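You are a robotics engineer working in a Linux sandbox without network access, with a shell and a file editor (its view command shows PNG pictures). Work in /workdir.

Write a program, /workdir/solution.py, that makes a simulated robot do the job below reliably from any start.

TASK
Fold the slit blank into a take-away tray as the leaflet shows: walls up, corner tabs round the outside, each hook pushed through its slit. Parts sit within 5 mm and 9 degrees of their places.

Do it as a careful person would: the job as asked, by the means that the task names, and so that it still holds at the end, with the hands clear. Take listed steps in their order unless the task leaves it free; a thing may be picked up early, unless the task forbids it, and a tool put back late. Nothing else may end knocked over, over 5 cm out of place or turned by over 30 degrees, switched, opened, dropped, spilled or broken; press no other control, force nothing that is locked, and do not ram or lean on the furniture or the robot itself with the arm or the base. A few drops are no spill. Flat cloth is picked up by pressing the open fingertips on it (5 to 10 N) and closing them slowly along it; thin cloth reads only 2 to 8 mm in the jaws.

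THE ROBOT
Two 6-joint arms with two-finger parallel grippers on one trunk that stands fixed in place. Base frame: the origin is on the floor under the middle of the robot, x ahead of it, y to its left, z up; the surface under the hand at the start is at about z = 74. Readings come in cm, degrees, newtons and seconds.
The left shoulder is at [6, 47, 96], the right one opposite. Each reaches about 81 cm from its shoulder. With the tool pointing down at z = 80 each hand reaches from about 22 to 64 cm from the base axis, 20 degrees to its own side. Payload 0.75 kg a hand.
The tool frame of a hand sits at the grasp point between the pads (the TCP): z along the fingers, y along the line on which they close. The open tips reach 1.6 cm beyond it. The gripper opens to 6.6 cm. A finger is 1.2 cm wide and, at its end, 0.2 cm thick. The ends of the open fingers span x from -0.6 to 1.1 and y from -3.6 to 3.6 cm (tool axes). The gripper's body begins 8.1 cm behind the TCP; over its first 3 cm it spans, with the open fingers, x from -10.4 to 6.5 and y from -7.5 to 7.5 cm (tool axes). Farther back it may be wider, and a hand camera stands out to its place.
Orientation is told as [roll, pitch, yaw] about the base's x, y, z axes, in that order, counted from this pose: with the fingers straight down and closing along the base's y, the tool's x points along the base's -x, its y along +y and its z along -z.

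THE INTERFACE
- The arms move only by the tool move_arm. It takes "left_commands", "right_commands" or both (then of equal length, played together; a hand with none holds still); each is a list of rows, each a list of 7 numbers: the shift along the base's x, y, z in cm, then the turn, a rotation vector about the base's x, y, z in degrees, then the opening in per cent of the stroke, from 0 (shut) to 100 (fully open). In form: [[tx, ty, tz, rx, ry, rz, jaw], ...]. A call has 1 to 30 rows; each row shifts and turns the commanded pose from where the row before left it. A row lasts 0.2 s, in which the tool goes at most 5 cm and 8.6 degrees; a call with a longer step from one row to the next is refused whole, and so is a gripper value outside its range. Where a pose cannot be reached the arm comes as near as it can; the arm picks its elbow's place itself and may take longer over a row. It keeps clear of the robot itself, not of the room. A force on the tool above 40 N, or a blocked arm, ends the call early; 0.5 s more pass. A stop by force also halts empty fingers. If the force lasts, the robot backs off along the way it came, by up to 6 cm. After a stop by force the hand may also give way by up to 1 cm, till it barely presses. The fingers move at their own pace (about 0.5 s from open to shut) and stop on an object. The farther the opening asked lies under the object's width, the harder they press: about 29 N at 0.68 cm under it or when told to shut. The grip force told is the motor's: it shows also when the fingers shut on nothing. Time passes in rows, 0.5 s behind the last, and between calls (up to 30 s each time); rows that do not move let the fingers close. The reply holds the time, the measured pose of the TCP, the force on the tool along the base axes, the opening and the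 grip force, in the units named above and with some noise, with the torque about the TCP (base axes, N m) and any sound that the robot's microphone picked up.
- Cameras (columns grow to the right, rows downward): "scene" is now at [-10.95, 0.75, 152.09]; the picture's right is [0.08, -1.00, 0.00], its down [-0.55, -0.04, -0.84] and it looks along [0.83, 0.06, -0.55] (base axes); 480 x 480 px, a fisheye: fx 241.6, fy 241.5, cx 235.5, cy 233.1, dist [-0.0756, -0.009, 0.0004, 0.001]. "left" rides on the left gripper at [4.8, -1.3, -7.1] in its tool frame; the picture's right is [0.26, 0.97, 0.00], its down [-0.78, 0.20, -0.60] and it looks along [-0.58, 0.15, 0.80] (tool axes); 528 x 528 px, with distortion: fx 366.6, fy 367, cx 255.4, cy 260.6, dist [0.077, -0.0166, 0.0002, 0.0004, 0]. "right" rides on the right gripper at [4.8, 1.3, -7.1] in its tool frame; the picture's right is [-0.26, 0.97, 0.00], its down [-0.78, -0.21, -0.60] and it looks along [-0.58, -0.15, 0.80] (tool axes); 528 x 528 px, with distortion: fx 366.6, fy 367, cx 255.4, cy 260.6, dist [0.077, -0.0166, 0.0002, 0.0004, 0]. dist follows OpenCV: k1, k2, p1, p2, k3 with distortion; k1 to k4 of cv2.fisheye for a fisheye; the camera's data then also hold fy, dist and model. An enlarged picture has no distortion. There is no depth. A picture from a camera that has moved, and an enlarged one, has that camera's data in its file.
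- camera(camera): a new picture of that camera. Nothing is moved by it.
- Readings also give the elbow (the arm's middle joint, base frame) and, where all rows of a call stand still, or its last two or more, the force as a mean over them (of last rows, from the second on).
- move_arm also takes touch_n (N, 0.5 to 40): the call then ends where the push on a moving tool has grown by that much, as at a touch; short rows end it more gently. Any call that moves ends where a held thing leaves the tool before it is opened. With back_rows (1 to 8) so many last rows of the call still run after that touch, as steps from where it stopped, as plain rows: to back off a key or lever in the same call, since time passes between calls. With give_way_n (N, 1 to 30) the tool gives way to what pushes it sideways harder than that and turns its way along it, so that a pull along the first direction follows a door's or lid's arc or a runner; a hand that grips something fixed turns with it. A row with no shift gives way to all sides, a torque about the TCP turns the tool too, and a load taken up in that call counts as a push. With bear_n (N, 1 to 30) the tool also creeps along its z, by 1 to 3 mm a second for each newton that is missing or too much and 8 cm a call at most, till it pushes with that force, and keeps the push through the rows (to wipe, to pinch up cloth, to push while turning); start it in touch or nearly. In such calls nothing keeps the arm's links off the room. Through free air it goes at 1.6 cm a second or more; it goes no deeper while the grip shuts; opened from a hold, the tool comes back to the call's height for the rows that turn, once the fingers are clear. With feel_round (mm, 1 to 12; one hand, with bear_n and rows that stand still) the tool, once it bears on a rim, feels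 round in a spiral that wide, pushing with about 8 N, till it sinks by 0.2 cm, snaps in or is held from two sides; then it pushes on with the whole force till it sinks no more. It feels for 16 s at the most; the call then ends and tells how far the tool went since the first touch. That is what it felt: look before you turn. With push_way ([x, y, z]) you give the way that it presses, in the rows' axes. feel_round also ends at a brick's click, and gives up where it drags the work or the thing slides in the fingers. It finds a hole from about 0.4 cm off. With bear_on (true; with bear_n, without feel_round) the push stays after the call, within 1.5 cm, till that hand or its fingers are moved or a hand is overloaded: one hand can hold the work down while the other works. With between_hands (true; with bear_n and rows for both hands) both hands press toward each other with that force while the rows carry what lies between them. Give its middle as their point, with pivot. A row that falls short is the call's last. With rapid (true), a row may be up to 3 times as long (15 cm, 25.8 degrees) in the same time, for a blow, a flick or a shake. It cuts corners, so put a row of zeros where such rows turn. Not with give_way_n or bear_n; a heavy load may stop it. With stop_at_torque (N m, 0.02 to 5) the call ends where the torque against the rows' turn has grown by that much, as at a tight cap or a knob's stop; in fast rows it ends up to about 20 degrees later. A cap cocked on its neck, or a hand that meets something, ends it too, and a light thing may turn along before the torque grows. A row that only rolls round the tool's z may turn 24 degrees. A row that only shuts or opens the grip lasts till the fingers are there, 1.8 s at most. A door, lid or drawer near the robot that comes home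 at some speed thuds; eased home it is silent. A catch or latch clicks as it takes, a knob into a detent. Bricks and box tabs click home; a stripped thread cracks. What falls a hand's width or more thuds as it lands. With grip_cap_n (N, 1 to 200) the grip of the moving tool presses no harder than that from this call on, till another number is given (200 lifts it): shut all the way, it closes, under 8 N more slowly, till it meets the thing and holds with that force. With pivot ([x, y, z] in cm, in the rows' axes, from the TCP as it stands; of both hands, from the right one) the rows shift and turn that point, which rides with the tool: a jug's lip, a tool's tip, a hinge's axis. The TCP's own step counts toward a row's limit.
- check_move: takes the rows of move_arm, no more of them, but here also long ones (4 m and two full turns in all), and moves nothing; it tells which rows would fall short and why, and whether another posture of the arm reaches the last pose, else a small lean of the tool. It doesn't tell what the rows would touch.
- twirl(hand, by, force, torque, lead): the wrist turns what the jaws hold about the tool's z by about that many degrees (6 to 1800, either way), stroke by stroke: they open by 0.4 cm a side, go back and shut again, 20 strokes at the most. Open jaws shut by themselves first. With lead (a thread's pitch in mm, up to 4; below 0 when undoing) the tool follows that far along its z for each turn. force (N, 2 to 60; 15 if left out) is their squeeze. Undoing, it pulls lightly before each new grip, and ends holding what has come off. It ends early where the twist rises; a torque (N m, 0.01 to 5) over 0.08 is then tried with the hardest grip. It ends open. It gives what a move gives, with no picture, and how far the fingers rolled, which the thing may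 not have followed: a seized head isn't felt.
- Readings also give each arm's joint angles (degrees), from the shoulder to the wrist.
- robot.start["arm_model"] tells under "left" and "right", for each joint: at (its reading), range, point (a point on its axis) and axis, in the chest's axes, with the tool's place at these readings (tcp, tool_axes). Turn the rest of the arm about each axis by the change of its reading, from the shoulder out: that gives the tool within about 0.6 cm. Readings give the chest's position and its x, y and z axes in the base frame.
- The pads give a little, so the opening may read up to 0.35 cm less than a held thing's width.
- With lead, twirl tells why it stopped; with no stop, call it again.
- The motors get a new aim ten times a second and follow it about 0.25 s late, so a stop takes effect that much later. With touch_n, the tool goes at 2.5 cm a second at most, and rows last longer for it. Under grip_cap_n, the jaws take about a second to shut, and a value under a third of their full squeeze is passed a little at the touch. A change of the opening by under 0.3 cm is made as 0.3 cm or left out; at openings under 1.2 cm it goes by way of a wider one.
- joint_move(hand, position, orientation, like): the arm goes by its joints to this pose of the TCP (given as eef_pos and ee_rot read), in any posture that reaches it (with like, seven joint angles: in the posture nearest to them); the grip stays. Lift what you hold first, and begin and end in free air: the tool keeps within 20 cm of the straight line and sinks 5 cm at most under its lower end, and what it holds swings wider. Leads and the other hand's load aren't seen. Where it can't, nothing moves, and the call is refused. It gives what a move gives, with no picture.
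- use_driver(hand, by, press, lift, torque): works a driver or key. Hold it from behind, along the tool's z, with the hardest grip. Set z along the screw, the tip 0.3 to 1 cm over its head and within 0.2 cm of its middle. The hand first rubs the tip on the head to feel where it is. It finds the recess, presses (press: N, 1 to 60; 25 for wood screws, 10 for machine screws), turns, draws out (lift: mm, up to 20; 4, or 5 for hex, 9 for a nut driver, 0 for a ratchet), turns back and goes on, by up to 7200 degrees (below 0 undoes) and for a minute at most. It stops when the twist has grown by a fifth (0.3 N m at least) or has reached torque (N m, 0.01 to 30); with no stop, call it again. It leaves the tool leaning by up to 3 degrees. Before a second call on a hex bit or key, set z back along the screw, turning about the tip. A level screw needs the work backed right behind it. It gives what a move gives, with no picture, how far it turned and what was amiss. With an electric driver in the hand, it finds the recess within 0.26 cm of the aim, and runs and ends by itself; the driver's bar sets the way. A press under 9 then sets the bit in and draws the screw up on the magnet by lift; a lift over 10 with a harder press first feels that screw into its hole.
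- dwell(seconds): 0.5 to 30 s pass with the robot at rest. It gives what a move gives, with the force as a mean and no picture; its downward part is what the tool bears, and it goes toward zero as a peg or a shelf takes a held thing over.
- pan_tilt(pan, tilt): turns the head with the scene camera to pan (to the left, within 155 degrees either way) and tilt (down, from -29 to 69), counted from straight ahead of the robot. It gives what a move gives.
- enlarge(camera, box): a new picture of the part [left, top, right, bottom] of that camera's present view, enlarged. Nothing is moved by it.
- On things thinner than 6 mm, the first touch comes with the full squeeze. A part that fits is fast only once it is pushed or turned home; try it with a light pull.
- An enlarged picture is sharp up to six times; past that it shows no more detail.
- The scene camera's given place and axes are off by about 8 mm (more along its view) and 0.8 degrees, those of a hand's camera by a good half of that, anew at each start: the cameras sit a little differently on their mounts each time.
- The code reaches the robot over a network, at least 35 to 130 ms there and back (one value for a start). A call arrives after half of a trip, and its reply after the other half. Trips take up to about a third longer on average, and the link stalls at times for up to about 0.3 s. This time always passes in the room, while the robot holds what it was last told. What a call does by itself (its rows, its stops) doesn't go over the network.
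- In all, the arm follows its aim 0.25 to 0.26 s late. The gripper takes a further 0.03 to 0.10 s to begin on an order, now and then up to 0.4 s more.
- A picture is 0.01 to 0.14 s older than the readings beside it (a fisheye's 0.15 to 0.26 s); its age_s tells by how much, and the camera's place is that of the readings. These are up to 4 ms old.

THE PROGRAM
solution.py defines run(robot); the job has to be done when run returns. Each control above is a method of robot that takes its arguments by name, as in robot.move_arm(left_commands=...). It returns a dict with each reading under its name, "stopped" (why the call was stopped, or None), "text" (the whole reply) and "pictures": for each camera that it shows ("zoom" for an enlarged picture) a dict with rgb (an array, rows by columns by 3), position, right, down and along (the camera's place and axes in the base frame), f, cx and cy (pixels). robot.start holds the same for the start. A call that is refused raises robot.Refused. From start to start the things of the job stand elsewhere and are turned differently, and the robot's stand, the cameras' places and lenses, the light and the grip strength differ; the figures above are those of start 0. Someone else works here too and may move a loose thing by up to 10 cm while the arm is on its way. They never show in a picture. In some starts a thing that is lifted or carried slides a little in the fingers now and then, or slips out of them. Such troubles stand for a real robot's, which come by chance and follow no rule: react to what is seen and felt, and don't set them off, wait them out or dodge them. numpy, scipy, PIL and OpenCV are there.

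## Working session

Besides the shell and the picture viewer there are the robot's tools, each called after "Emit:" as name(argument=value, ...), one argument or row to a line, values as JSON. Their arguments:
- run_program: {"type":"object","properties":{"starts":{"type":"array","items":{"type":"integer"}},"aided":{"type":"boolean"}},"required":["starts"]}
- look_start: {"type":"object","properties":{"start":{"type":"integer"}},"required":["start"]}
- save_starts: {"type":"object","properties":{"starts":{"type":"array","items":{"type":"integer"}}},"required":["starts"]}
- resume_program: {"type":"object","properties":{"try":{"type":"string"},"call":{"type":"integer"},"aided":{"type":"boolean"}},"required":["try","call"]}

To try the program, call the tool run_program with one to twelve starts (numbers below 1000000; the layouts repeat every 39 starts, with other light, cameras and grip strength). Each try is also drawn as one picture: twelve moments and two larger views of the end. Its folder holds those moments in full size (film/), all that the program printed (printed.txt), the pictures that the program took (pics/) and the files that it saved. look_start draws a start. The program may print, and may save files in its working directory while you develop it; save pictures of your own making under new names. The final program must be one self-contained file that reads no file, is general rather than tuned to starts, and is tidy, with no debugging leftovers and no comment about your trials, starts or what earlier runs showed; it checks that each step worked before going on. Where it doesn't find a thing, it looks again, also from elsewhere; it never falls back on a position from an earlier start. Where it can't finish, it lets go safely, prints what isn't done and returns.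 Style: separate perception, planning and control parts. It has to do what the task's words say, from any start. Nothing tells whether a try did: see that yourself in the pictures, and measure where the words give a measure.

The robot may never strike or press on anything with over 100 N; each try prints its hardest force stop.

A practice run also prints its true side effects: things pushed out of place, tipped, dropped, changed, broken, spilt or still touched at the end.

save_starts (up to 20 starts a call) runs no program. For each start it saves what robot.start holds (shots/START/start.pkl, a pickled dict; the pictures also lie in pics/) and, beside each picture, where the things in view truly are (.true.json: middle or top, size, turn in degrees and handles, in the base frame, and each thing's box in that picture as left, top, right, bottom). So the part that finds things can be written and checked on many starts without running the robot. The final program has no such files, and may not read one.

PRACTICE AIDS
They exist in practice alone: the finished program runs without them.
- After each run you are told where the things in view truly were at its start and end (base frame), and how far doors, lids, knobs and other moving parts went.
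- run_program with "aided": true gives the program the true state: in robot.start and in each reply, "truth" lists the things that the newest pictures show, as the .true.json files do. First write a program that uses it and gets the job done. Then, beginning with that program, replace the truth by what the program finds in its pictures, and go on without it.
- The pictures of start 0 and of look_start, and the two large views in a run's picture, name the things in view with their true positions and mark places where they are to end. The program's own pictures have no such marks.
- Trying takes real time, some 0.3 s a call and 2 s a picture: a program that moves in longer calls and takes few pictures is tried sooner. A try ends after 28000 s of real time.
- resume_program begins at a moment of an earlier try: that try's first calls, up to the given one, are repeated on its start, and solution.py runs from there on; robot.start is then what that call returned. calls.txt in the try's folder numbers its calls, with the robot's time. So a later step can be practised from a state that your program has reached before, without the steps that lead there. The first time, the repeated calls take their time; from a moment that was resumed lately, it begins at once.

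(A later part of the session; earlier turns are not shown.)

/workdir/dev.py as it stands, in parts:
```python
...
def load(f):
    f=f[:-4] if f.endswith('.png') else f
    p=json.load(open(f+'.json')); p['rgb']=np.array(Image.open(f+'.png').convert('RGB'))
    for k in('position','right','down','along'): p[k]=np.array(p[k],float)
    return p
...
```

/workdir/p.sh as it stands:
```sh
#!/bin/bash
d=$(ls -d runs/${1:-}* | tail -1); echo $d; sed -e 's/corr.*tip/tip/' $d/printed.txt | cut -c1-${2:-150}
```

```bash
cd /workdir && sed -n 1,260p exp_common.py
```

```text
import pickle,re
from PIL import Image, ImageDraw
np.set_printoptions(precision=2,suppress=True,linewidth=200)
def overlay(fit):
    im=fit.picture.rgb.copy()
    if not hasattr(fit,'uv'): return im
    for u,h,c,l in zip(fit.uv,fit.hit,fit.on_card,fit.lit):
        col=((0,255,255) if c else (0,255,0)) if h else ((255,0,0) if l else (120,120,120))
        cv2.circle(im,(int(u[0]*16),int(u[1]*16)),14,col,-1,cv2.LINE_AA,4)
    return im
def true_things(truth):
    return {t['name'][16:]:t for t in truth if t['name'].startswith('slit')}
def flap_of(name,t,B):
    p=apply(inverse(B),t['pivot']);sx,sy=int(np.sign(p[0])),int(np.sign(p[1]))
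    return ('end',sx) if 'end wall' in name else ('side',sy) if 'side wall' in name else ('tab',sx,sy) if 'tab' in name else ('hook',sx,sy)
NAMES={}
for sx,a in((1,'right'),(-1,'left')):
    NAMES[a+' end wall']=('end',sx)
    for sy,b in((1,'back'),(-1,'front')):
        NAMES[b+' side wall']=('side',sy);NAMES[f'{b} {a} corner tab']=('tab',sx,sy);NAMES[f'{b} {a} hook']=('hook',sx,sy)
SHORT={f:f[0][0].upper()+''.join('+' if k>0 else '-' for k in f[1:]) for f in FLAPS}
class Counted:
    def __init__(s,r): s.r=r;s.n=0;s.start=r.start;s.Refused=r.Refused
    def __getattr__(s,k):
        f=getattr(s.r,k)
        def g(**a):
            s.n+=1;r=f(**a)
            for l in r.get('text','').split('\n'):
                if re.search('sound|click|thud|crack|heard',l,re.I): print('SOUND',s.n,l)
            return r
        return g
class Lab(Rig):
    def __init__(s,robot,start=None):
        super().__init__(Counted(robot));s.n=0;s.true={};s.place=None;s.log=[]
    def check(s,tag=''):
        d={k:v for k,v in s.__dict__.items() if k not in('robot','belief','arms','scene','reply')}
        d['B']={k:v for k,v in s.belief.__dict__.items() if k!='kinematics'}
        d['A']={h:{k:v for k,v in a.__dict__.items() if k!='kinematics'} for h,a in s.arms.items()}
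        d['start']={k:v for k,v in s.robot.start.items() if k!='pictures'}
        pickle.dump(d,open(f'ck{s.robot.n}.pkl','wb'));print('== checkpoint',tag,s.robot.n)
    @classmethod
    def resume(c,robot,run,n):
        import glob
        d=pickle.load(open(glob.glob(f'/workdir/runs/{run}*/ck{n}.pkl')[0],'rb'))
        R=Counted(robot);R.start=d.pop('start');s=c(R);s.robot.n=n
        s.belief.__dict__.update(d.pop('B'))
        for h,a in d.pop('A').items(): s.arms[h].__dict__.update(a)
        s.__dict__.update(d);s.n=0;return s
    def send(s,aims,jaws,**o):
        d=super().send(aims,jaws,**o)
        for h in aims:
            a=s.arms[h];s.log.append((h,d,a.aim.copy(),a.joints.copy(),a.force.copy(),np.array(s.reply[h+'_torque'])))
        return d
    def setup(s):
        st=s.robot.start
        for h in HANDS:
            p=Picture(st['pictures'][h]);s.belief.mounts[h]=find_camera_mount(p,inverse(read_pose(st,h))@p.pose,6.6)
        b=true_things(st['truth'])[''];yaw=b['yaw']-180*(b['yaw']>0)
        s.belief.forget(s.belief.PLACE,[*b['centre'][:2],74,0,0,yaw],[.05,.05,.02,.02,.02,.4])
        s.moved={h:s.arms[h].joints for h in HANDS}
    def note(s,r):
        T=true_things(r.get('truth',[]))
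        if '' in T: s.place=(T['']['centre'],T['']['yaw'],T['']['tilt'])
        new={NAMES[k]:t['now'] for k,t in T.items() if k};s.true.update(new);s.new=new
    def tt(s): return ' '.join(f'{SHORT[f]}={a:.0f}' for f,a in s.new.items() if abs(a)>.5)+' '+str(s.place)
    def save(s,im,t):
        im=Image.fromarray(im);d=ImageDraw.Draw(im);d.rectangle([0,12,6*len(t)+4,24],fill=(0,0,0));d.text((2,12),t,fill=(255,255,0));im.save(f'v{s.n:03d}.png');s.n+=1
    def look(s,h,tag='',fit=True,use_truth=True):
        r=s.robot.camera(camera=h);s.note(r);B=s.belief;p=Picture(r['pictures'][h]);q=s.arms[h].joints
        if not fit:
            tag and print(tag,s.tt());s.save(p.rgb,tag+' '+s.tt());return
        if use_truth:
            for f,a in s.new.items(): B.forget([B.index(f)],a,.5)
        d=np.abs(q-s.moved[h]).max();s.moved[h]=q
        Ji=np.linalg.inv(s.arms[h].kinematics.jacobian(q));k=min(1,.15+d/40);e=B.ERRORS[h]
        B.P[np.ix_(e,e)]+=Ji@np.diag((k*vec(.3,.3,.3,1,1,1))**2)@Ji.T
        T0=s.tool(h);F=EdgeFit(B,p,h,q).run()
        if F.count>40 and F.share>.5: F.accept()
        print(tag,h,F.count,'%.2f'%F.share,'corr',difference(s.tool(h),T0),'tip',s.tipb(h),s.tt())
        s.save(overlay(F),tag+' '+s.tt());return F
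    def spy(s,P,tag='',half=22):
        if not hasattr(s,'scene'): s.scene=Picture(s.robot.camera(camera='scene')['pictures']['scene'])
        u,v=s.scene.pixels(apply(inverse(s.scene.pose),[P]))[0]
        r=s.robot.enlarge(camera='scene',box=[int(u-half),int(v-half),int(u+half),int(v+half)]);s.note(r)
        print(tag,s.tt());s.save(r['pictures']['zoom']['rgb'],tag+' '+s.tt())
    def tipb(s,h,y=0): return apply(inverse(s.belief.blank())@s.tool(h),TIP+vec(0,y,0))
    def at(s,p,z,y,point=TIP):
        """tool pose in blank frame: point at p, tool z and y as given"""
        z=unit(z);y=unit(np.asarray(y,float)-z*np.dot(y,z));R=np.column_stack([np.cross(y,z),y,z])
        return s.belief.blank()@pose(R,np.asarray(p,float)-R@point)
    def dump(s,name='state.pkl'):
        B=s.belief
        pickle.dump(dict(x=B.x,P=B.P,mounts=B.mounts,arms={h:{k:v for k,v in a.__dict__.items() if k!='kinematics'} for h,a in s.arms.items()},moved=s.moved,log=s.log),open(name,'wb'))
S=lambda a:np.sin(np.radians(a));C=lambda a:np.cos(np.radians(a))
def press(L,h,force=17,step=.3,show=True):
    for k in range(12):
        L.shift(h,(0,0,-step),2)
        if L.arms[h].force[2]>force: break
    if show: print('press',k,L.tipb(h),L.arms[h].force)
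class Scoop:
    """crease point c (blank frame), outward direction o, radius r"""
    def __init__(s,L,h,c,o,r,tilt,show=False):
        s.L,s.h,s.c,s.o,s.r,s.a,s.show=L,h,vec(*c),vec(*o),r,tilt,show
        s.side=np.cross(UP,s.o);s.z=-S(tilt)*s.o-C(tilt)*UP
        s.sg=1 if h=='right' else -1
        s.y=-s.sg*s.o;s.pt=TIP+vec(0,-s.sg*3.3,0);s.arm=L.arms[h]
    def T(s,d,z,v=0): return s.L.at(s.c+d*s.o+z*UP+v*s.side,s.z,s.y,s.pt)
    def tip(s):
        p=apply(inverse(s.L.belief.blank())@s.L.tool(s.h),s.pt)-s.c
        return vec(p@s.o,p[2],p@s.side)
    def F(s,fd,fz): return s.L.belief.blank()[:3,:3]@(fd*s.o+fz*UP)
    def st(s,t):
        if s.show: print('   ',t,s.tip(),s.L.belief.blank()[:3,:3].T@s.arm.force)
    def go(s,d,z,v=0,fd=0,fz=0,**o): s.L.follow(s.h,[s.T(d,z,v)],force=s.F(fd,fz),point=s.pt,**o)
    def approach(s,gap=.3):
        L=s.L
        s.go(s.r+1.5,1.6,opening=6.6);L.rest();L.look(s.h)
        s.go(s.r+gap,.9);s.go(s.r+gap,.8);L.rest();L.look(s.h)
        s.go(s.r+gap,.6);s.go(s.r+gap,.45);s.st('over')
        z=s.tip()[1];low=z
        for k in range(12):
            z-=.12;p=s.tip();s.go(s.r+gap,z,free=False)
            if z<s.tip()[1]-.2 and p[1]-s.tip()[1]<.04: break
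        s.st('down');s.z0=s.tip()[1]
    def engage(s,P):
        for f in (.6,1):
            s.go(s.r+.05,s.z0-.05,0,-P*f,-1,free=False,speed=.1);s.st('push')
        return s.tip()[0]>s.r-.3
    def state(s):
        d,z,v=s.tip();z-=s.z0;d+=s.r-s.r0
        return np.degrees(np.arctan2(z,d)),np.hypot(z,d)
    def lift(s,P,top,step=.15,k=0,keep=False):
        if not keep: s.r0=s.tip()[0];s.t2=0
        A=s.arm
        for i in range(60):
            t,r=s.state()
            if r<s.r-.35 or t>s.t2+np.degrees(.6/s.r): return False
            if t>top: return True
            s.t2=t2=max(s.t2,t+np.degrees(step/s.r));T=k*t;z=s.tip()[1]
            s.go(s.r0-s.r+s.r*C(t2),s.z0+s.r*S(t2),0,-P*C(t)-T*S(t),-P*S(t)+T*C(t),free=False,speed=.1);s.st('lift %.0f/%.0f'%(t,t2))
            miss=s.z0+s.r*S(t2)-s.tip()[1]
            if miss>.04: A.lag[1]-=np.clip(miss*1.3,0,.25)
        return False
def hold(L,h,p,z,y,F=14):
    L.follow(h,[L.at((p[0],p[1],2),z,y)],opening=0)
    L.follow(h,[L.at((p[0],p[1],.6),z,y)])
    L.lean(h,vec(0,0,-3),travel=L.tipb(h)[2]-.16);print('hold',L.tipb(h),L.arms[h].force)
    L.lean(h,vec(0,0,-F))
    print('hold',L.tipb(h),L.arms[h].force)

def touch(L,h,Tf,pt,z=.5,F=7.5,step=.12):
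    """Tf(z) pose; descend until the force reading says so"""
    A=L.arms[h]
    for k in range(20):
        z-=step;L.follow(h,[Tf(z)],free=False,point=pt)
        if A.force[2]>F: break
    return z
def waist(L,h,pt,force,rows=3):
    A=L.arms[h];d=A.load_for(force,pt)[0];a0=A.aim.copy()
    d=A.joints[0]+d+np.sign(d)*A.play[0]-a0[0]
    L.send({h:[a0+np.r_[d*(k+1)/rows,0,0,0,0,0] for k in range(rows)]},{h:[A.jaw]*rows})
def hook_flip(L,h,c,a=25,P=5,rows=4):
    H=('hook',*c);A=L.arms[h]
    s=Scoop(L,h,(18.51*c[0],12.9*c[1],0),(c[0],0,0),1.1,a,show=True)
    tang=unit(np.cross(UP,L.belief.blank()@np.r_[s.c,1][:4] if 0 else apply(L.belief.blank(),s.c)-A.kinematics.shoulder))
    inward=s.F(-1,0);tang*=np.sign(tang@inward);lat=(tang@(L.belief.blank()[:3,:3]@s.side))/(tang@inward)
    print('off tangent',np.degrees(np.arctan(lat)))
    s.go(s.r+1.5,1.6,opening=6.6);L.rest();L.look(h)
    g=.3;v=-lat*g
    s.go(s.r+g,.9,v);s.go(s.r+g,.8,v);L.rest();L.look(h)
    s.go(s.r+g,.6,v);s.go(s.r+g,.45,v);s.st('over')
    touch(L,h,lambda z:s.T(s.r+g,z,v),s.pt,s.tip()[1]);s.st('down')
    waist(L,h,s.pt,tang*(P+1));s.st('preload')
    for w in (5.6,4.6,3.6,2.6,0):
        L.send({h:[A.aim]},{h:[100*w/6.6]});s.st('close %.1f'%w);L.look(h,'c%.1f'%w,fit=False)
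    s.go(0,2.5,free=False);s.go(2.6,2,opening=6.6);L.rest();L.look(h,'after')
    return s
def hook_flat(L,h,c,a=23):
    s=Scoop(L,h,(18.51*c[0],12.9*c[1],0),(c[0],0,0),1.1,a,show=True);s.pt=TIP
    s.go(2.2,1.2,opening=0);s.go(1.8,.6);s.go(1.6,.35);s.st('ready')
    for d,z in ((1,.35),(.55,.45),(.3,.8),(-.1,.85),(-.5,.75)):
        s.go(d,z,speed=.3);s.st('%.2f %.2f'%(d,z));L.look(h,'%.2f %.2f'%(d,z),fit=False)
    touch(L,h,lambda z:s.T(-.55,z),s.pt,.7,F=10,step=.15);s.st('pressed');L.look(h,'pressed',fit=False)
    s.go(-.3,1.6,free=False);s.go(1.5,2.2);s.go(2.6,2.2,opening=6.6);s.pt=TIP+vec(0,-s.sg*3.3,0);s.go(2.6,2);L.rest();L.look(h,'after')

class Hinge:
    """work at a crease: frame from belief; tilt a (outward lean), cam side, finger point"""
    def __init__(s,L,h,flap,along=0,cam=1,show=True):
        s.L,s.h,s.flap,s.along,s.cam,s.show=L,h,flap,along,cam,show;s.arm=L.arms[h];s.p=PANELS[flap];s.parent=None
    def frame(s):
        p=s.p;F=s.L.belief.frames()[p.parent] if s.parent is None else s.L.belief.blank()@s.parent
        return F@pose(np.column_stack([p.outward,-p.axis,UP]),p.crease-p.axis*s.along-vec(0,0,CARD/2))
    def pt(s,w): return TIP+vec(0,s.cam*w/2,0)
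    def T(s,d,z,a,w,v=0):
        y=s.cam*vec(C(a),0,-S(a));zt=vec(-S(a),0,-C(a));R=np.column_stack([np.cross(y,zt),y,zt])
        return s.frame()@pose(R,vec(d,v,z)-R@s.pt(w))
    def tip(s,w=None):
        p=apply(inverse(s.frame())@s.L.tool(s.h),s.pt(s.arm.opening if w is None else w));return p[[0,2,1]]
    def st(s,t):
        if s.show: print('   ',t,s.tip(),'w %.2f'%s.arm.opening,s.frame()[:3,:3].T@s.arm.force,s.L.reply[s.h+'_gripper_force'])
    def go(s,d,z,a,w,v=0,fd=0,fz=0,jaw=None,**o):
        return s.L.follow(s.h,[s.T(d,z,a,w,v)],opening=w if jaw is None else jaw,force=s.frame()[:3,:3]@vec(fd,0,fz),point=s.pt(w),**o)
    def arc(s,r,t0,t1,a,w,**o):
        n=int(abs(t1-t0)/8)+1
        return s.L.follow(s.h,[s.T(r*C(t),.08+r*S(t),a,w) for t in np.linspace(t0,t1,n+1)[1:]],**o)
def wall_lift(L,h,flap,along,cam,a=30,top=30,P=5,far=True,k=.2):
    s=Hinge(L,h,flap,along,cam);r=3.79;w=6.59;A=s.arm
    if far: s.go(r+1.5,6,a,w)
    s.go(r+1.5,1.6,a,w);L.rest();L.look(h)
    s.go(r+.45,.9,a,w);L.rest();L.look(h)
    s.go(r+.45,.4,a,w);s.st('over');pt=s.pt(w)
    L.lean(h,vec(0,0,-3),pt,travel=s.tip()[1]-.05);s.st('down')
    F=s.frame();R=F[:3,:3];tang=unit(np.cross(UP,F[:3,3]+r*R[:,0]-A.kinematics.shoulder));c=-tang@R[:,0];tang*=np.sign(c);c=abs(c)
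    print('    off',np.degrees(np.arccos(c)))
    L.lean(h,tang*(P*c+2)-3*UP,pt,driving=(0,1),travel=0,rows=1) if 0 else None
    load=A.load_for(tang*(P*c+2),pt)[0];lever=abs(load)*1.1*100/(P*c+2)
    a0=A.aim.copy();d=A.joints[0]+load+np.sign(load)*(.16+np.degrees((s.tip()[0]-r)/c/lever))-a0[0]
    L.send({h:[a0+np.r_[d*(i+1)/4,0,0,0,0,0] for i in range(4)]},{h:[A.jaw]*4});s.st('push')
    d0,z0,v0=s.tip(w)
    t0=0
    for t1 in (10,20,top):
        ts=np.linspace(t0,t1,4)[1:] if t0 else np.r_[0,np.linspace(0,t1,4)[1:]]
        d,z,v=s.tip(w);rr=np.hypot(d-d0+r,z-z0);t=np.degrees(np.arctan2(z-z0,d-d0+r))
        if rr<r-.5: break
        ts=np.linspace(t,t1,5)
        L.creep(h,pt,[apply(F,(d0-r+rr*C(t),v,z0+rr*S(t))) for t in ts],[R@(P*vec(-C(t),0,-S(t))+min(2,t*k)*vec(-S(t),0,C(t))) for t in ts]);t0=t1
        s.st('lift %d'%t1);L.look(h,'lift',fit=False)
    return s
def unhold(L,h):
    T=L.tool(h);L.follow(h,[pose(T[:3,:3],T[:3,3]+vec(0,0,1.5))],free=False,speed=.5);L.follow(h,[pose(T[:3,:3],T[:3,3]+vec(0,0,7))],opening=6.6)
def lift2(L,h,flap,along,cam,a=10,P=11,top=50,gap=.35,press=4,w=6.59,far=True):
    s=Hinge(L,h,flap,along,cam,show=False);r=3.79;A=s.arm;pt=s.pt(w)
    if far: s.go(r+1.5,6,a,w);s.go(r+1.5,1.6,a,w);L.rest();L.look(h)
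    s.go(r+gap+.3,1.0,a,w);L.rest();L.look(h)
    s.go(r+gap,.7,a,w);s.go(r+gap,.35,a,w);o=[s.tip(w)]
    L.lean(h,vec(0,0,-press),pt,travel=s.tip()[1]-.03);o.append(s.tip(w))
    d0,z0,v0=s.tip(w);A.goal=A.joints.copy()
    s.go(r-.05,z0,a,w,v0,fd=-P*.5,fz=-press,free=False,speed=.1);o.append(s.tip(w))
    s.go(r-.05,z0,a,w,v0,fd=-P,fz=-press,free=False,speed=.1);o.append(s.tip(w))
    d1,z1,v1=s.tip(w);R=s.frame()[:3,:3]
    if d1>r-.4:
        ts=np.r_[np.arange(2.5,10,2.5),np.arange(10,top+.1,5)];aims=[];q=None
        for t in ts:
            q=L.joints_for(h,s.T(d1-r+r*C(t),z1+r*S(t),a,w,v1),q);p=np.interp(t,[15,50],[P,P*.6])
            aims+=A.aims_for([q],A.load_for(R@(p*vec(-C(t),0,-S(t))+1*vec(-S(t),0,C(t))),pt),False)
        L.send({h:aims},{h:[A.jaw]*len(aims)})
    o.append(s.tip(w));print('lift',*o,s.frame()[:3,:3].T@A.force)
    L.look(h,'lifted',fit=False)
    d,z,v=s.tip(w);s.go(d+.9,z+.5,a,w,free=False);s.go(r+1,z+.3,a,w);L.rest();L.look(h,'released')
    s.show=True
    return s
def stroke(s,top,a=10,w=6.59,dwell=0,r=2.8):
    L,h=s.L,s.h;t0=L.belief.angle(s.flap)
    e=vec(3.79*C(t0),3.79*S(t0));low=max(.35,e[1]-1.0)
    s.go(e[0]+.8,e[1]+.5,a,w);s.go(e[0]+.6,low,a,w)
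    ts=np.linspace(t0,top,int(abs(top-t0)/7)+2);path=[]
    for t in ts:
        z=max(low,min(r,3.79*S(t)-1.0));path.append(s.T(max(3.79*C(t),z/np.tan(np.radians(t)) if t>85 else -9)-.1 if t<=85 else z/np.tan(np.radians(t)),z,a,w))
```

```bash
cd /workdir && sed -n 260,520p exp_common.py; for f in e13.py e14.py e15.py e16.py; do echo "## $f"; cat $f; done
```

```text
        z=max(low,min(r,3.79*S(t)-1.0));path.append(s.T(max(3.79*C(t),z/np.tan(np.radians(t)) if t>85 else -9)-.1 if t<=85 else z/np.tan(np.radians(t)),z,a,w))
    L.follow(h,path,point=s.pt(w),free=False,force=s.frame()[:3,:3]@vec(-1,0,0));s.st('pushed')
    if dwell: L.rest(dwell)
    L.look(h,'pushed',fit=False)
    s.go(3.5,3,a,w,free=False);s.go(4.6,3,a,w);L.rest();L.look(h,'released')
def lift2(L,h,flap,along,cam,a=10,P=11,tops=(8,15,25,35,50),gap=.3,press=3,w=6.59,far=True,pics=True):
    s=Hinge(L,h,flap,along,cam,show=False);r=3.79;A=s.arm;pt=s.pt(w)
    if far: s.go(r+1.5,6,a,w);s.go(r+1.5,1.6,a,w);L.rest();L.look(h)
    s.go(r+gap+.3,1.0,a,w);L.rest();L.look(h)
    s.go(r+gap,.7,a,w);s.go(r+gap,.35,a,w);o=[s.tip(w)]
    L.lean(h,vec(0,0,-press),pt,travel=s.tip()[1]-.03);o.append(s.tip(w))
    d0,z0,v0=s.tip(w);A.goal=A.joints.copy();R=s.frame()[:3,:3]
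    s.go(r-.05,z0,a,w,v0,fd=-P*.5,fz=-press,free=False,speed=.1);o.append(s.tip(w))
    s.go(r-.05,z0,a,w,v0,fd=-P,fz=-press,free=False,speed=.1);o.append(s.tip(w))
    d1,z1,v1=s.tip(w);t0=0;print('lift',*o)
    for top in tops:
        if np.hypot(s.tip(w)[0]-d1+r,s.tip(w)[1]-z1)<r-.4: break
        ts=np.linspace(t0,top,int(np.ceil((top-t0)/(2 if top<16 else 3.5)))+1)[1:];aims=[];q=None;a0=A.aim.copy()
        for t in ts:
            q=L.joints_for(h,s.T(d1-r+r*C(t),z1+r*S(t),a,w,v1),q);p=np.interp(t,[25,50],[P,P*.7])
            aims+=A.aims_for([q],A.load_for(R@(p*vec(-C(t),0,-S(t))+1*vec(-S(t),0,C(t))),pt),False)
        if t0==0: aims=[a0+(aims[0]-a0)*k/6 for k in range(1,6)]+aims
        L.send({h:aims},{h:[A.jaw]*len(aims)});t0=top
        d,z,v=s.tip(w);print('   to',top,'at %.1f r %.2f v %.2f'%(np.degrees(np.arctan2(z-z1,d-d1+r)),np.hypot(z-z1,d-d1+r),v),R.T@A.force,end=' ')
        if pics: L.note(L.robot.camera(camera=h))
        print(L.new.get(flap))
    d,z,v=s.tip(w);s.go(d+.9,z+.5,a,w,free=False);s.go(r+1,z+.3,a,w);L.rest();L.look(h,'released')
    s.show=True
    return s
def lift3(L,h,flap,along,cam,a=25,P=11,top=36,gap=.3,press=3,w=6.59,far=True):
    s=Hinge(L,h,flap,along,cam,show=False);r=3.79;A=s.arm;pt=s.pt(w)
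    if far: s.go(r+1.5,6,a,w);s.go(r+1.5,1.6,a,w);L.rest();L.look(h)
    s.go(r+gap+.3,1.0,a,w);L.rest();L.look(h)
    s.go(r+gap,.7,a,w);s.go(r+gap,.35,a,w);o=[s.tip(w)]
    L.lean(h,vec(0,0,-press),pt,travel=s.tip()[1]-.03);o.append(s.tip(w))
    d0,z0,v0=s.tip(w);A.goal=A.joints.copy();R=s.frame()[:3,:3]
    s.go(r-.05,z0,a,w,v0,fd=-P*.5,fz=-press,free=False,speed=.1);o.append(s.tip(w))
    s.go(r-.05,z0,a,w,v0,fd=-P,fz=-press,free=False,speed=.1);o.append(s.tip(w))
    d1,z1,v1=s.tip(w);t0=0;print('lift',*o);rr=r;extra=0;seen=[]
    for k in range(30):
        d,z,v=s.tip(w);t=np.degrees(np.arctan2(z-z1,d-d1+r));r2=np.hypot(z-z1,d-d1+r);seen.append('%.0f/%.2f'%(t,r2))
        if r2<rr-.3 or t>top: break
        rr=r2;extra=np.clip(extra+.25*(t0-t),0,3);t1=min(t0,t+3)+5
        aims=[];q=None;a0=A.aim.copy()
        for t in np.linspace(t1-5,t1,4)[1:]:
            q=L.joints_for(h,s.T(d1-r+rr*C(t),z1+rr*S(t),a,w,v),q)
            aims+=A.aims_for([q],A.load_for(R@(P*vec(-C(t),0,-S(t))+(1+extra)*vec(-S(t),0,C(t))),pt),False)
        if t0==0: aims=[a0+(aims[0]-a0)*k/6 for k in range(1,6)]+aims
        L.send({h:aims},{h:[A.jaw]*len(aims)});t0=t1
    print('   ',*seen,extra,R.T@A.force)
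    d,z,v=s.tip(w);s.go(d+.9,z+.5,a,w,free=False);s.go(r+1,z+.3,a,w);L.rest();L.look(h,'released')
    s.show=True
    return s
def raise_wall(L,h,flap,along,cam,**o):
    for k in range(4):
        s=lift3(L,h,flap,along,cam,far=k==0,**o)
        if L.belief.angle(flap)>8: return s
        L.belief.loosen([0,1,5],[.2,.2,.7])
    raise Trouble('no lift')
def clamp(L,h,flap,along,cam,lean=0,zt=1.8):
    s=Hinge(L,h,flap,along,cam);t=L.belief.angle(flap);d=(3.79*C(t)+zt/np.tan(np.radians(t)))/2
    T=lambda d,z:s.T(d,z,lean,0)
    L.follow(h,[T(d,7)],opening=4.5);L.rest();L.look(h,'over clamp')
    L.follow(h,[T(d,zt)]);L.grip(h,0);s.st('clamped')
    B=L.belief;F=s.frame();p=apply(L.tool(h),TIP);shift=F[:3,0]*((p-F[:3,3])@F[:3,0]+.05)
    B.x[:2]+=shift[:2];B.loosen([0,1,5],[.3,.3,2]);B.forget([B.index(flap)],85-lean,2)
    return s
def carry(L,h,shift,yaw=0):
    B=L.belief;T0=L.tool(h);c=B.x[:3].copy()
    L.follow(h,[pose(None,(*shift,0))@about(c,UP,yaw)@T0],speed=1,spin=3)
    D=L.tool(h)@inverse(T0);B.x[:2]=apply(D,c)[:2];B.x[5]+=to_rotvec(D[:3,:3])[2];B.loosen([0,1,5],[.3,.3,2])
class Knee:
    """vertical tool at an upright crease; a along the parent, n inward, z height, spin toward the fold"""
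    def __init__(s,L,h,flap,cam=-1): s.L,s.h,s.flap,s.cam,s.arm=L,h,flap,cam,L.arms[h];s.fix()
    def fix(s):
        p=PANELS[s.flap];F=s.L.belief.frames()[p.parent];s.o=apply(F,p.crease)*vec(1,1,0)+vec(0,0,74)
        s.a=unit((F[:3,:3]@p.outward)*vec(1,1,0));n=np.cross(UP,s.a);s.sense=np.sign(n@F[:3,2]);s.n=n*s.sense
    def T(s,a,n,z,spin=0):
        x=s.cam*s.a;R=np.column_stack([x,np.cross(-UP,x),-UP])
        return about(s.o,UP,s.sense*spin)@pose(R,s.o+a*s.a+n*s.n+z*UP-R@TIP)
    def tip(s):
        p=apply(s.L.tool(s.h),TIP)-s.o;return vec(p@s.a,p@s.n,p[2])
    def st(s,t): print('   ',t,s.tip(),'w %.2f'%s.arm.opening,vec(s.arm.force@s.a,s.arm.force@s.n,s.arm.force[2]),s.L.reply[s.h+'_gripper_force'])
    def go(s,a,n,z,spin=0,**o): return s.L.follow(s.h,[s.T(a,n,z,spin)],**o)
    def settle(s,a,n,z,spin=0,**o): return s.L.settle(s.h,s.T(a,n,z,spin),**o)
def twist(L,h,c,top=100):
    s=Knee(L,h,('hook',*c));a=.95
    s.go(a+1,1,7,opening=6.6);L.rest();L.look(h,'far');s.fix()
    s.go(a,0,4.5);L.rest();L.look(h,'near');s.fix()
    s.go(a,0,1.9,opening=3.5);L.rest();L.look(h,'down');s.fix()
    s.settle(a,0,1.9);s.st('at');L.grip(h,0);s.st('pinched');L.look(h,'pinched',fit=False)
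    for lo,hi in ((0,top/2),(top/2,top)):
        L.follow(h,[s.T(a,0,1.9,t) for t in np.linspace(lo,hi,7)[1:]]);s.st('twisted');L.look(h,'twisted',fit=False)
    L.rest(3)
    L.follow(h,[s.T(a,0,1.9,t) for t in np.linspace(top,55,5)[1:]]);L.grip(h,1.5);s.go(a,0,4.5,55)
    s.go(a+.5,0,4.5,opening=6.6);L.rest();L.look(h,'after twist')
def channel(L,h,c,w=1.0,g=.35):
    s=Knee(L,h,('hook',*c));n=g+.08-w/2
    s.go(2.0,n,1.8,opening=3.5);L.rest();L.look(h,'ready');s.fix()
    L.grip(h,w);s.settle(1.7,n,1.8);s.st('start')
    for a in (1.1,.7,.3,-.1,-.5):
        s.go(a,n,1.8,speed=.2);s.st('a %.1f'%a);L.look(h,'a %.1f'%a,fit=False)
    L.grip(h,0);s.st('squeezed');L.look(h,'squeezed',fit=False);L.rest(10);L.look(h,'squeezed',fit=False)
    L.grip(h,3);s.go(-.5,n,4.5);s.go(1.5,0,4.5,opening=6.6);L.rest();L.look(h,'after squeeze')
def edge_lift(L,h,flap,u,v0,v1,cam,cap=4,tops=(5,10,20,30),slack=.16,follow=1.0,press=2,far=True,pics=True):
    """pinch between v0 and v1 at u (blank frame) and turn the flap up"""
    A=L.arms[h];w=abs(v1-v0)+2*slack;v=(v0+v1)/2;y=(0,cam,0)
    T=lambda z:L.at((u,v,z),-UP,y)
    st=lambda t:print('   ',t,L.tipb(h),'w %.2f'%A.opening,L.belief.blank()[:3,:3].T@A.force,L.reply[h+'_gripper_force'])
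    if far: L.follow(h,[T(7)],opening=6.6);L.follow(h,[T(2.5)]);L.rest();L.look(h)
    L.follow(h,[T(1.2)],opening=w);L.rest();L.look(h)
    L.settle(h,T(.7),within=.06);L.follow(h,[T(.4)]);st('over')
    L.lean(h,vec(0,0,-press),travel=L.tipb(h)[2]-.0);st('down')
    L.grip(h,0,grip_cap_n=cap);st('shut')
    if pics: L.look(h,'shut',fit=False)
    A.goal=A.joints.copy();T0=L.tool(h);p=PANELS[flap];B=L.belief.blank();c=apply(B,p.crease);ax=B[:3,:3]@p.axis
    tip=apply(T0,TIP);t0=0
    def P(t):
        q=apply(about(c,ax,t),tip);return about(q,ax,t*follow)@pose(None,q-tip)@T0
    for t1 in tops:
        L.follow(h,[P(t) for t in np.linspace(t0,t1,5)[1:]],free=False,force=vec(0,0,.5));t0=t1;st('to %d'%t1)
        if pics: L.look(h,'lift %d'%t1,fit=False)
        if A.opening<abs(v1-v0)-.8: break
    L.grip(h,w+.5,grip_cap_n=200);T1=L.tool(h);L.follow(h,[pose(None,(0,0,2.5))@T1],free=False);L.rest();L.look(h,'released')
def pinch(L,h,u,v0,v1,cam,cap,far=True,slack=.16,press=2):
    A=L.arms[h];w=abs(v1-v0)+2*slack;v=(v0+v1)/2;y=(0,cam,0)
    T=lambda z:L.at((u,v,z),-UP,y)
    if far: L.follow(h,[T(7)],opening=6.6);L.follow(h,[T(2.5)]);L.rest();L.look(h)
    L.follow(h,[T(1.2)],opening=w);L.rest();L.look(h)
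    L.settle(h,T(.7),within=.06);L.follow(h,[T(.4)]);st(L,h,'over')
    L.lean(h,vec(0,0,-press),travel=L.tipb(h)[2]-.0);st(L,h,'down')
    L.grip(h,0,grip_cap_n=cap);L.rest(1);st(L,h,'shut');A.goal=A.joints.copy()
def st(L,h,t):
    A=L.arms[h];print('   ',t,L.tipb(h),'w %.2f'%A.opening,L.belief.blank()[:3,:3].T@A.force,L.reply[h+'_gripper_force'])
def peek(L,h,tag):
    B=L.belief;x,P=B.x.copy(),B.P.copy();B.loosen([0,1,2,5],[.1,.1,.15,.5]);L.look(h,tag);B.x,B.P=x,P
def wring(L,h,flap,tops,rise=.35,pics=True,least=2.3):
    A=L.arms[h];T0=L.tool(h);p=PANELS[flap];B=L.belief.blank();c=apply(B,p.crease);ax=B[:3,:3]@p.axis;t0=0
    P=lambda t:pose(None,(0,0,rise))@about(c,ax,t)@T0
    L.follow(h,[P(0)],free=False,speed=.08,force=vec(0,0,.3));st(L,h,'risen')
    for t1 in tops:
        L.follow(h,[P(t) for t in np.linspace(t0,t1,int((t1-t0)/2)+1)[1:]],free=False);t0=t1;st(L,h,'to %d'%t1)
        if pics: L.look(h,'wring %d'%t1,fit=False)
        if A.opening<least: break
    return P,t0
def resync(L,h,tag='',doubt=(.3,.3,1.5)):
    """aided: place from truth, then fit"""
    L.note(L.robot.camera(camera=h));c,yaw,_=L.place;B=L.belief;yaw=B.x[5]+wrap(yaw-B.x[5],180)
    B.forget([0,1,5],[c[0],c[1],yaw],[.1,.1,.5]);return L.look(h,tag)
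def pin(L,h,flap,along,cam,a=15,d=1.1,F=16):
    s=Hinge(L,h,flap,along,cam)
    s.go(d,7,a,0,jaw=6.6);L.rest();L.look(h,'pin');s.go(d,2,a,0);s.go(d,.6,a,0)
    L.lean(h,vec(0,0,-3),travel=s.tip()[1]-.1);L.lean(h,vec(0,0,-F));s.st('pinned');return s
def book(L,h,flap,tops,follow=0,pics=True,other=None,least=None,step=1.5,back=0):
    A=L.arms[h];T0=L.tool(h);p=PANELS[flap];B=L.belief.blank();c=apply(B,p.crease);ax=-B[:3,:3]@p.axis;tip=apply(T0,TIP);t0=0;A.goal=A.joints.copy()
    def P(t):
        q=apply(about(c,ax,t),tip);return about(q,ax,t*follow)@pose(None,q-tip)@T0
    for t1 in tops:
        ts=np.linspace(t0,t1,int(abs(t1-t0)/step)+2)[1:]
        if t0==0: ts=np.r_[.2,.4,.7,1,ts[ts>1]]
        ok=L.follow(h,[P(t) for t in ts],free=False,force=vec(0,0,.7));t0=t1;st(L,h,'to %d'%t1)
        if pics: L.look(other or h,'book %d'%t1,fit=False)
        if not ok or (least and A.opening<least): return False
    L.rest(3);L.follow(h,[P(t) for t in np.linspace(t0,back,int(t0/3)+2)[1:]],free=False);st(L,h,'back')
    return True
def fork(L,h,flap,along,cam,a=0,deep=1.2,pics=True):
    s=Hinge(L,h,flap,along,cam);t0=L.belief.angle(flap);ez=3.79*S(t0)+.08;ed=3.79*C(t0)
    w=5;s.go(ed+.8,6,a,w);L.rest();L.look(h,'fork');t0=L.belief.angle(flap);ez=3.79*S(t0)+.08;ed=3.79*C(t0)
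    z=max(.3,ez-deep);hh=(ez-z)/C(a+5);s.go(ed+.8,z+.5,a,w);s.go(ed+.6,z,a,w);s.st('beside')
    def at(t,w):   # the outer finger's face carries the edge
        return s.T(3.79*C(t)-hh*S(a+5)+.08*S(t),3.79*S(t)+.08-hh*C(a+5),a,w)
    gap=lambda t:max(0,hh*np.tan(np.radians(85-a-t))+.16/S(min(90,t+a)))
    w0=min(w,gap(t0)+.3);L.follow(h,[at(t0,w0)],opening=w0,free=False,speed=.3);s.st('caught')
    if pics: L.look(h,'caught',fit=False)
    ts=np.linspace(t0,85-a,9)[1:];A=s.arm;path=[];q=None
    for t in ts: q=L.joints_for(h,pose(None,(0,0,.15))@at(t,gap(t)),q);path.append(q)
    jaws=[100*gap(t)/6.6 if t<75-a else 0 for t in ts]
    aims=A.aims_for(path,np.zeros(6),False)
    for i in (0,4):
        L.send({h:aims[i:i+4]},{h:jaws[i:i+4]});s.st('forked')
        if pics: L.look(h,'forked',fit=False)
    return s
def travel(L,h,T,opening=None):
    A=L.arms[h];q=A.kinematics.solve(T)-L.belief.x[L.belief.ERRORS[h]];q0=A.joints;n=int(np.abs(q-q0).max()/6)+1
    print('travel',h,q,'margin %.0f'%A.kinematics.margin(q))
    path=[q0+(q-q0)*k/n for k in range(1,n+1)];jaw=A.jaw if opening is None else 100*opening/6.6
    if L.send({h:A.aims_for(path,np.zeros(6),True)},{h:[jaw]*n}): A.learn(q0)
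def land(L,h,T,point=TIP,press=2,high=.5,bias=.17,within=.05):
    """T: pose at contact"""
    A=L.arms[h];T=pose(None,(0,0,-bias))@T;p=apply(T,point);r=p-A.kinematics.shoulder;rad=np.hypot(*r[:2]);way=np.r_[r[:2]/rad*-r[2]/rad,1]
    up=lambda k:pose(None,way*k)@T
    L.follow(h,[up(high+.35)]);L.follow(h,[up(high)])
    for k in range(4):
        d=apply(L.tool(h),point)-p;miss=d-way*d[2]
        if np.hypot(*miss[:2])<within: break
        L.follow(h,[up(high+.35)]);L.follow(h,[up(high)])
    print('    land',k,miss)
    L.lean(h,vec(0,0,-press),point,travel=apply(L.tool(h),point)[2]-p[2])
def pinch(L,h,u,v0,v1,cam,cap,far=True,slack=.16,press=2):
    A=L.arms[h];w=abs(v1-v0)+2*slack;v=(v0+v1)/2;y=(0,cam,0)
    T=lambda z:L.at((u,v,z),-UP,y)
    if far: L.follow(h,[T(7)],opening=6.6);L.follow(h,[T(2.5)]);L.rest();L.look(h)
    L.follow(h,[T(1.2)],opening=w);L.rest();L.look(h)
    land(L,h,T(0),press=press);st(L,h,'down')
    L.grip(h,0,grip_cap_n=cap);L.rest(1);st(L,h,'shut');A.goal=A.joints.copy()
def pin(L,h,flap,along,cam,a=15,d=1.1,F=16):
    s=Hinge(L,h,flap,along,cam)
    s.go(d,7,a,0,jaw=6.6);s.go(d,2,a,0,jaw=6.6);L.rest();L.look(h,'pin')
    L.grip(h,0);land(L,h,s.T(d,.16,a,0),within=.3);L.lean(h,vec(0,0,-F));s.st('pinned');return s
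def book(L,h,flap,tops,follow=0,pics=True,other=None,least=None,step=1.5,back=0,dwell=3):
    A=L.arms[h];T0=L.tool(h);p=PANELS[flap];B=L.belief.blank();c=apply(B,p.crease);ax=-B[:3,:3]@p.axis;tip=apply(T0,TIP);t0=0;A.goal=A.joints.copy()
    def P(t):
        q=apply(about(c,ax,t),tip);return about(q,ax,t*follow)@pose(None,q-tip)@T0
    ok=True
    for t1 in tops:
        ts=np.linspace(t0,t1,int(abs(t1-t0)/step)+2)[1:]
        if t0==0: ts=np.r_[.2,.4,.7,1,ts[ts>1]]
        ok=L.follow(h,[P(t) for t in ts],free=False,force=vec(0,0,.7));t0=t1;st(L,h,'to %d'%t1)
        if pics: L.look(other,'book %d'%t1,fit=False)
        if not ok or (least and A.opening<least): break
    L.rest(dwell);T=L.tool(other);L.follow(other,[T@pose(None,(0,0,-1))],free=False,speed=.3);L.follow(other,[T@pose(None,(0,0,-7))],opening=6.6)
    L.follow(h,[P(t) for t in np.linspace(t0,back,int(t0/3)+2)[1:]],free=False);st(L,h,'back')
    return ok
def truth_place(L,h,tag=''):
    L.look(h,tag,fit=False);c,yaw,_=L.place;B=L.belief;yaw=B.x[5]+wrap(yaw-B.x[5],180)
    B.forget([0,1,5],[c[0],c[1],yaw],[.1,.1,.5])
    for f,a in L.new.items(): B.forget([B.index(f)],a,.5)
def regrip(L,h,flap,along,cam,zt=1.7):
    s=Hinge(L,h,flap,along,cam);p=apply(inverse(s.frame())@L.tool(h),TIP)
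    L.follow(h,[s.T(.05,max(p[2],2.9),0,0)],free=False,speed=.3,spin=3);L.rest(2);s.st('upright')
    L.grip(h,1.3);L.follow(h,[s.T(.2,zt,0,0)],speed=.4);L.grip(h,0);s.st('regripped');return s
def vclamp(L,h,flap,along,cam,zf=1.7,pics=False,look=True):
    s=Hinge(L,h,flap,along,cam);A=s.arm;t0=L.belief.angle(flap)
    if look:
        L.follow(h,[s.T(3.79*C(t0)*.6,6,0,0)],opening=6.6);L.rest();L.look(h,'clamp');t0=L.belief.angle(flap)
    zE=lambda t:3.79*S(t)+.08
    z0=float(np.clip(zE(t0)-1.6,.15,zf));h0=zE(t0)-z0
    def state(t):
        z=min(zf,zE(t)-h0);inner=(z-.08)/np.tan(np.radians(t))-.08/S(t);outer=3.79*C(t)+.08*S(t)-.094*(zE(t)-z)
        return (inner+outer)/2,z,outer-inner
    d,z,w=state(t0);w0=min(6.6,max(w,0)+1.6);print('    clamp from %.0f'%t0,d,z,w)
    L.follow(h,[s.T(d,zE(t0)+1,0,0)],opening=w0);L.follow(h,[s.T(d,z+.4,0,0)]);L.follow(h,[s.T(d,z,0,0)]);s.st('beside')
    ts=np.linspace(t0,max(t0,84),10);path=[];q=None;jaws=[]
    for t in ts:
        d,z,w=state(t);q=L.joints_for(h,s.T(d,z,0,0),q);path.append(q);jaws.append(100*w/6.6 if w>.5 else 0)
    aims=A.aims_for(path,np.zeros(6),False)
    for i,j in ((0,1),(1,4),(4,7),(7,10)) if pics else ((0,1),(1,10)):
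        L.send({h:aims[i:j]},{h:jaws[i:j]});s.st('closing')
        if pics: L.look(h,'closing',fit=False)
    if A.opening<.05 or A.opening>.4: raise Trouble('no clamp')
    return s
## e13.py
def run(robot):
    L=Lab.resume(robot,'030',8);f=('side',1)
    s=raise_wall(L,'left',f,9,1);L.check('side lifted')
    stroke(s,95,a=15,dwell=3);s.go(3,8,10,6.6);L.follow('left',[L.at((-20,8,10),-UP,(0,1,0))])
    # drag toward the robot by the holder
    T=L.tool('right');L.lean('right',vec(0,0,-6));L.arms['right'].goal=L.arms['right'].joints
    L.follow('right',[pose(None,(-4,-4,0))@T],free=False,force=vec(-2,-2,-7),speed=.7)
    L.belief.x[:2]+=(L.tool('right')-T)[:2,3];L.belief.loosen([0,1,5],[.5,.5,3])
    unhold(L,'right');L.check('dragged')
    clamp(L,'right',f,-12,1);L.check('clamped')
    twist(L,'left',(-1,1));L.check('twisted')
    channel(L,'left',(-1,1));L.check('hooked')
## e14.py
def run(robot):
    L=Lab.resume(robot,'030',8);h='left';unhold(L,'right');A=L.arms[h]
    pinch(L,h,-17,11.35,14.5,1,4);L.check('pinched')
    P,t=wring(L,h,('side',1),(6,12,20,28,36,44,52,58))
    L.grip(h,4.2,grip_cap_n=200);L.follow(h,[P(t)@pose(None,(0,0,-2))],free=False);L.follow(h,[L.at((-17,13,5),-UP,(0,1,0))],opening=6.6);L.rest();L.belief.loosen([0,1,5],[.5,.5,2]);L.look(h,'released')
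    L.check('side wrung')
    pinch(L,h,-17.07,8.02,10.8,1,4);L.check('pinched')
    P,t=wring(L,h,('end',-1),(6,12,20,28,36,44),least=2.0)
    L.grip(h,3.3,grip_cap_n=200);L.follow(h,[P(t)@pose(None,(0,0,-2))],free=False);L.follow(h,[L.at((-17,9,5),-UP,(0,1,0))],opening=6.6);L.rest();L.belief.loosen([0,1,5],[.5,.5,2]);L.look(h,'released')
    L.check('end wrung')
## e15.py
def run(robot):
    L=Lab.resume(robot,'041',34)
    ok=book(L,'right',('end',-1),(25,46),follow=.3,other='left',least=2.2,back=1)
    L.grip('right',3.2,grip_cap_n=200);unhold(L,'right')
    L.belief.forget(L.belief.ERRORS['left'],0,L.belief.JOINT_DOUBT)
    L.follow('left',[L.at((-17,9,4),-UP,(0,1,0))]);L.rest();resync(L,'left','after book');L.check('booked')
    if L.belief.angle(('end',-1))>10:
        fork(L,'left',('end',-1),0,1,a=20);L.check('forked')
## e16.py
def run(robot):
    L=Lab.resume(robot,'042',49)
    vclamp(L,'left',('end',-1),0,1,pics=True);truth_place(L,'left','clamped');L.check('clamped')
    carry(L,'left',(0,-3));truth_place(L,'left','carried')
    travel(L,'right',L.at((16,0,8),-UP,(1,0,0)))
    pin(L,'right',('end',1),-4,1);L.check('pinned')
    book(L,'left',('end',1),(48,),follow=0,other='right',back=0);truth_place(L,'right','booked');L.check('booked')
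    travel(L,'right',L.at((8,-12,8),-UP,(0,-1,0)))
    pin(L,'right',('side',-1),8,1,a=0);L.check('pinned')
    book(L,'left',('side',-1),(20,46),follow=1,other='right',back=0);truth_place(L,'right','booked');L.check('booked')
```

View /workdir/start0/pics/000_scene.png

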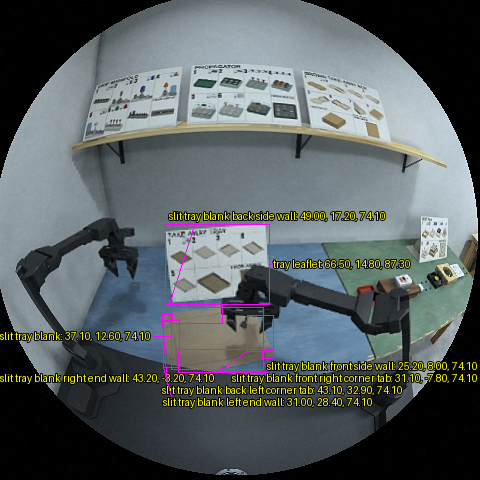

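```bash
cd /workdir && ./p.sh 044 200 | tail -60; ls runs/044*; ls pics | head -30; python3 -c "
import json;d=json.load(open('shots/2/pics/000_scene.true.json'));print(json.dumps(d)[:3000])"
```

```text
runs/044_start2
clamp left 100 0.86 tip [-17.13   0.17   6.1 ] E-=22 E+=1 H-+=2 T-+=23 S-=1 ([35.1, 4.1, 74.1], -80.0, 0)
    clamp from 22 1.6909604593310155 0.1499999999999999 3.462712174058427
    beside [ 4.37  0.21 -0.06] w 5.02 [1.96 0.77 8.7 ] 0.1
    closing [ 3.58  0.2  -0.05] w 3.55 [2.43 1.7  8.8 ] 2.3
closing E-=23 E+=1 T-+=23 H-+=2 S-=1 ([35.0, 4.4, 74.1], -80.0, 0)
    closing [ 2.62  1.25 -0.08] w 1.66 [ 0.68  1.   -6.  ] 4.9
closing E-=44 E+=1 H-+=2 T-+=23 S-=1 ([35.1, 4.2, 74.2], -80.0, 0)
    closing [ 1.59  1.72 -0.09] w 0.97 [8.69 4.36 4.9 ] 5.6
closing E-=58 E+=1 H-+=2 S-=1 ([35.2, 3.9, 74.1], -80.0, 0)
    closing [-0.16  2.01 -0.1 ] w 0.11 [8.42 5.73 9.3 ] 25.9
closing E-=88 E+=1 S-=1 ([35.2, 4.0, 74.1], -80.0, 0)
clamped E-=89 E+=1 S-=1 ([35.2, 4.0, 74.1], -80.0, 0)
== checkpoint clamped 64
carried E-=88 E+=1 S-=1 ([35.4, 1.0, 74.1], -80.0, 0)
travel right [  45.51   28.06   93.77   -0.88   57.9  -139.91] margin 35
pin right 165 0.90 tip [16.35 -4.71  1.9 ] E-=88 E+=1 S-=1 ([35.4, 0.9, 74.1], -80.0, 0)
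    land 0 [0.04 0.05 0.  ]
    pinned [1.06 0.03 0.06] w 0.00 [ 1.25 -2.66 19.3 ] 19.9
== checkpoint pinned 76
    to 48 [-4.3   0.75 24.42] w 0.22 [-22.53  -7.73   7.1 ] 26.0
book 48 E-=49 E+=45 T+-=49 S-=1 ([36.6, -4.2, 85.4], -81.0, 48)
    back [-14.67  -0.12   2.  ] w 0.11 [1.14 0.1  5.6 ] 25.6
booked E-=88 E+=23 H+-=2 T+-=25 S-=1 ([35.3, 0.7, 74.1], -79.0, 0)
== checkpoint booked 84
travel right [ 62.99  24.44 100.03   0.03  55.61 -33.65] margin 46
pin right 91 0.88 tip [  8.   -11.68   2.09] E-=88 S-=1 T+-=25 T--=31 E+=23 ([35.4, 0.6, 74.1], -80.0, 0)
    land 0 [0.02 0.06 0.  ]
CUT None ["right hand out of reach, approached as far as the arm can: row 1 (row 1: the arm would meet the robot's body; short by 0.4 cm and 0.0 degrees)"]
    pinned [ 0.87  0.47 -0.29] w 0.00 [-2.01 -1.96  3.1 ] 20.2
== checkpoint pinned 94
    to 20 [-14.81  -1.04   5.69] w 0.11 [10.23  3.94 -5.8 ] 26.6
book 20 E-=88 S-=11 T+-=25 E+=23 ([34.7, 0.4, 77.9], -79.0, 18)
    to 46 [-14.95  -4.46   9.32] w 0.11 [0.3  1.57 0.2 ] 26.2
book 46 E-=88 S-=36 T+-=24 E+=22 ([32.2, 0.1, 82.0], -79.0, 43)
    back [-14.77   0.23   2.02] w 0.13 [-8.24 -4.73  3.9 ] 25.5
booked E-=88 S-=18 T+-=24 H--=1 T--=31 E+=22 S+=1 ([35.2, 0.4, 74.1], -80.0, 0)
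== checkpoint booked 103
calls.txt
ck103.pkl
ck64.pkl
ck76.pkl
ck84.pkl
ck94.pkl
film
film.png
pics
printed.txt
solution.py
v000.png
v001.png
v002.png
v003.png
v004.png
v005.png
v006.png
v007.png
v008.png
v009.png
v010.png
v011.png
v012.png
v013.png
{"time_s": 0.0, "things": [{"name": "slit tray blank", "centre": [35.3, 4.4, 74.1], "size": [30.1, 21.8, 0.2], "yaw": -80.0, "tilt": 0, "foot_top_z": [74.0, 74.2], "box": [187, 297, 279, 352]}, {"name": "slit tray blank right end wall", "centre": [38.3, -12.2, 74.1], "handles": [[38.5, -13.3, 74.1]], "moves": "turns", "axis": [-0.98, -0.17, 0.0], "pivot": [38.0, -10.4, 74.1], "now": 0.0, "shut_open": [90.0, 0.0], "box": [262, 295, 288, 343]}, {"name": "slit tray blank front right corner tab", "centre": [25.5, -14.4, 74.1], "moves": "turns", "axis": [-0.98, -0.17, 0.0], "pivot": [25.3, -12.9, 74.1], "now": 0.0, "shut_open": [90.0, 0.0], "box": [275, 342, 287, 352]}, {"name": "slit tray blank left end wall", "centre": [32.4, 21.1, 74.1], "handles": [[32.2, 22.2, 74.1]], "moves": "turns", "axis": [0.98, 0.17, 0.0], "pivot": [32.7, 19.3, 74.1], "now": 0.0, "shut_open": [90.0, 0.0], "box": [177, 304, 193, 352]}, {"name": "slit tray blank front side wall", "centre": [22.8, 2.2, 74.1], "moves": "turns", "axis": [-0.17, 0.98, 0.0], "pivot": [24.6, 2.5, 74.1], "now": 0.0, "shut_open": [90.0, 0.0], "box": [190, 343, 279, 354]}, {"name": "slit tray blank back left corner tab", "centre": [45.1, 23.3, 74.1], "moves": "turns", "axis": [0.98, 0.17, 0.0], "pivot": [45.4, 21.8, 74.1], "now": 0.0, "shut_open": [90.0, 0.0]}, {"name": "slit tray blank back right corner tab", "centre": [51.0, -9.9, 74.1], "moves": "turns", "axis": [-0.98, -0.17, 0.0], "pivot": [50.7, -8.4, 74.1], "now": 0.0, "shut_open": [90.0, 0.0]}, {"name": "slit tray blank back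 left hook", "centre": [44.7, 25.4, 74.1], "moves": "turns", "axis": [0.98, 0.17, 0.0], "pivot": [44.8, 24.9, 74.1], "now": 0.0, "shut_open": [90.0, 0.0]}, {"name": "slit tray blank back right hook", "centre": [51.4, -12.0, 74.1], "moves": "turns", "axis": [-0.98, -0.17, 0.0], "pivot": [51.3, -11.5, 74.1], "now": 0.0, "shut_open": [90.0, 0.0]}, {"name": "slit tray blank back side wall", "centre": [47.9, 6.7, 74.1], "moves": "turns", "axis": [0.17, -0.98, 0.0], "pivot": [46.1, 6.4, 74.1], "now": 0.0, "shut_open": [90.0, 0.0], "box": [188, 289, 264, 306]}, {"name": "tray leaflet", "centre": [72.1, -5.3, 87.3], "size": [42.0, 19.3, 26.5], "yaw": -78.0, "tilt": 0, "foot_top_z": [74.0, 100.5], "box": [205, 200, 303, 277]}]}
```

```bash
cd /workdir && ls runs | head -60; ls runs/003*/pics runs/004*/pics | head -60
```

```text
003_start0
004_start0
005_start0
006_start1
007_start11
008_start11
009_start11
009_start18
010_start33
011_start33
012_start33
013_start33
014_start33
015_start33
016_start33
017_start33
018_start33
019_start33
020_start33
021_start33
022_start33
023_start33
024_start2
025_start2
026_start2
026_start30
026_start35
027_start2
028_start2
029_start2
030_start2
031_start2
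032_start2
033_start2
034_start2
035_start2
036_start2
037_start2
038_start2
039_start2
040_start2
041_start2
042_start2
043_start2
044_start2
runs/003_start0/pics:
000_left.json
000_left.png
000_right.json
000_right.png
000_scene.json
000_scene.png

runs/004_start0/pics:
000_left.json
000_left.png
000_right.json
000_right.png
000_scene.json
000_scene.png
002_scene.json
002_scene.png
003_zoom.json
003_zoom.png
004_zoom.json
004_zoom.png
005_zoom.json
005_zoom.png
006_zoom.json
006_zoom.png
007_zoom.json
007_zoom.png
008_zoom.json
008_zoom.png
```

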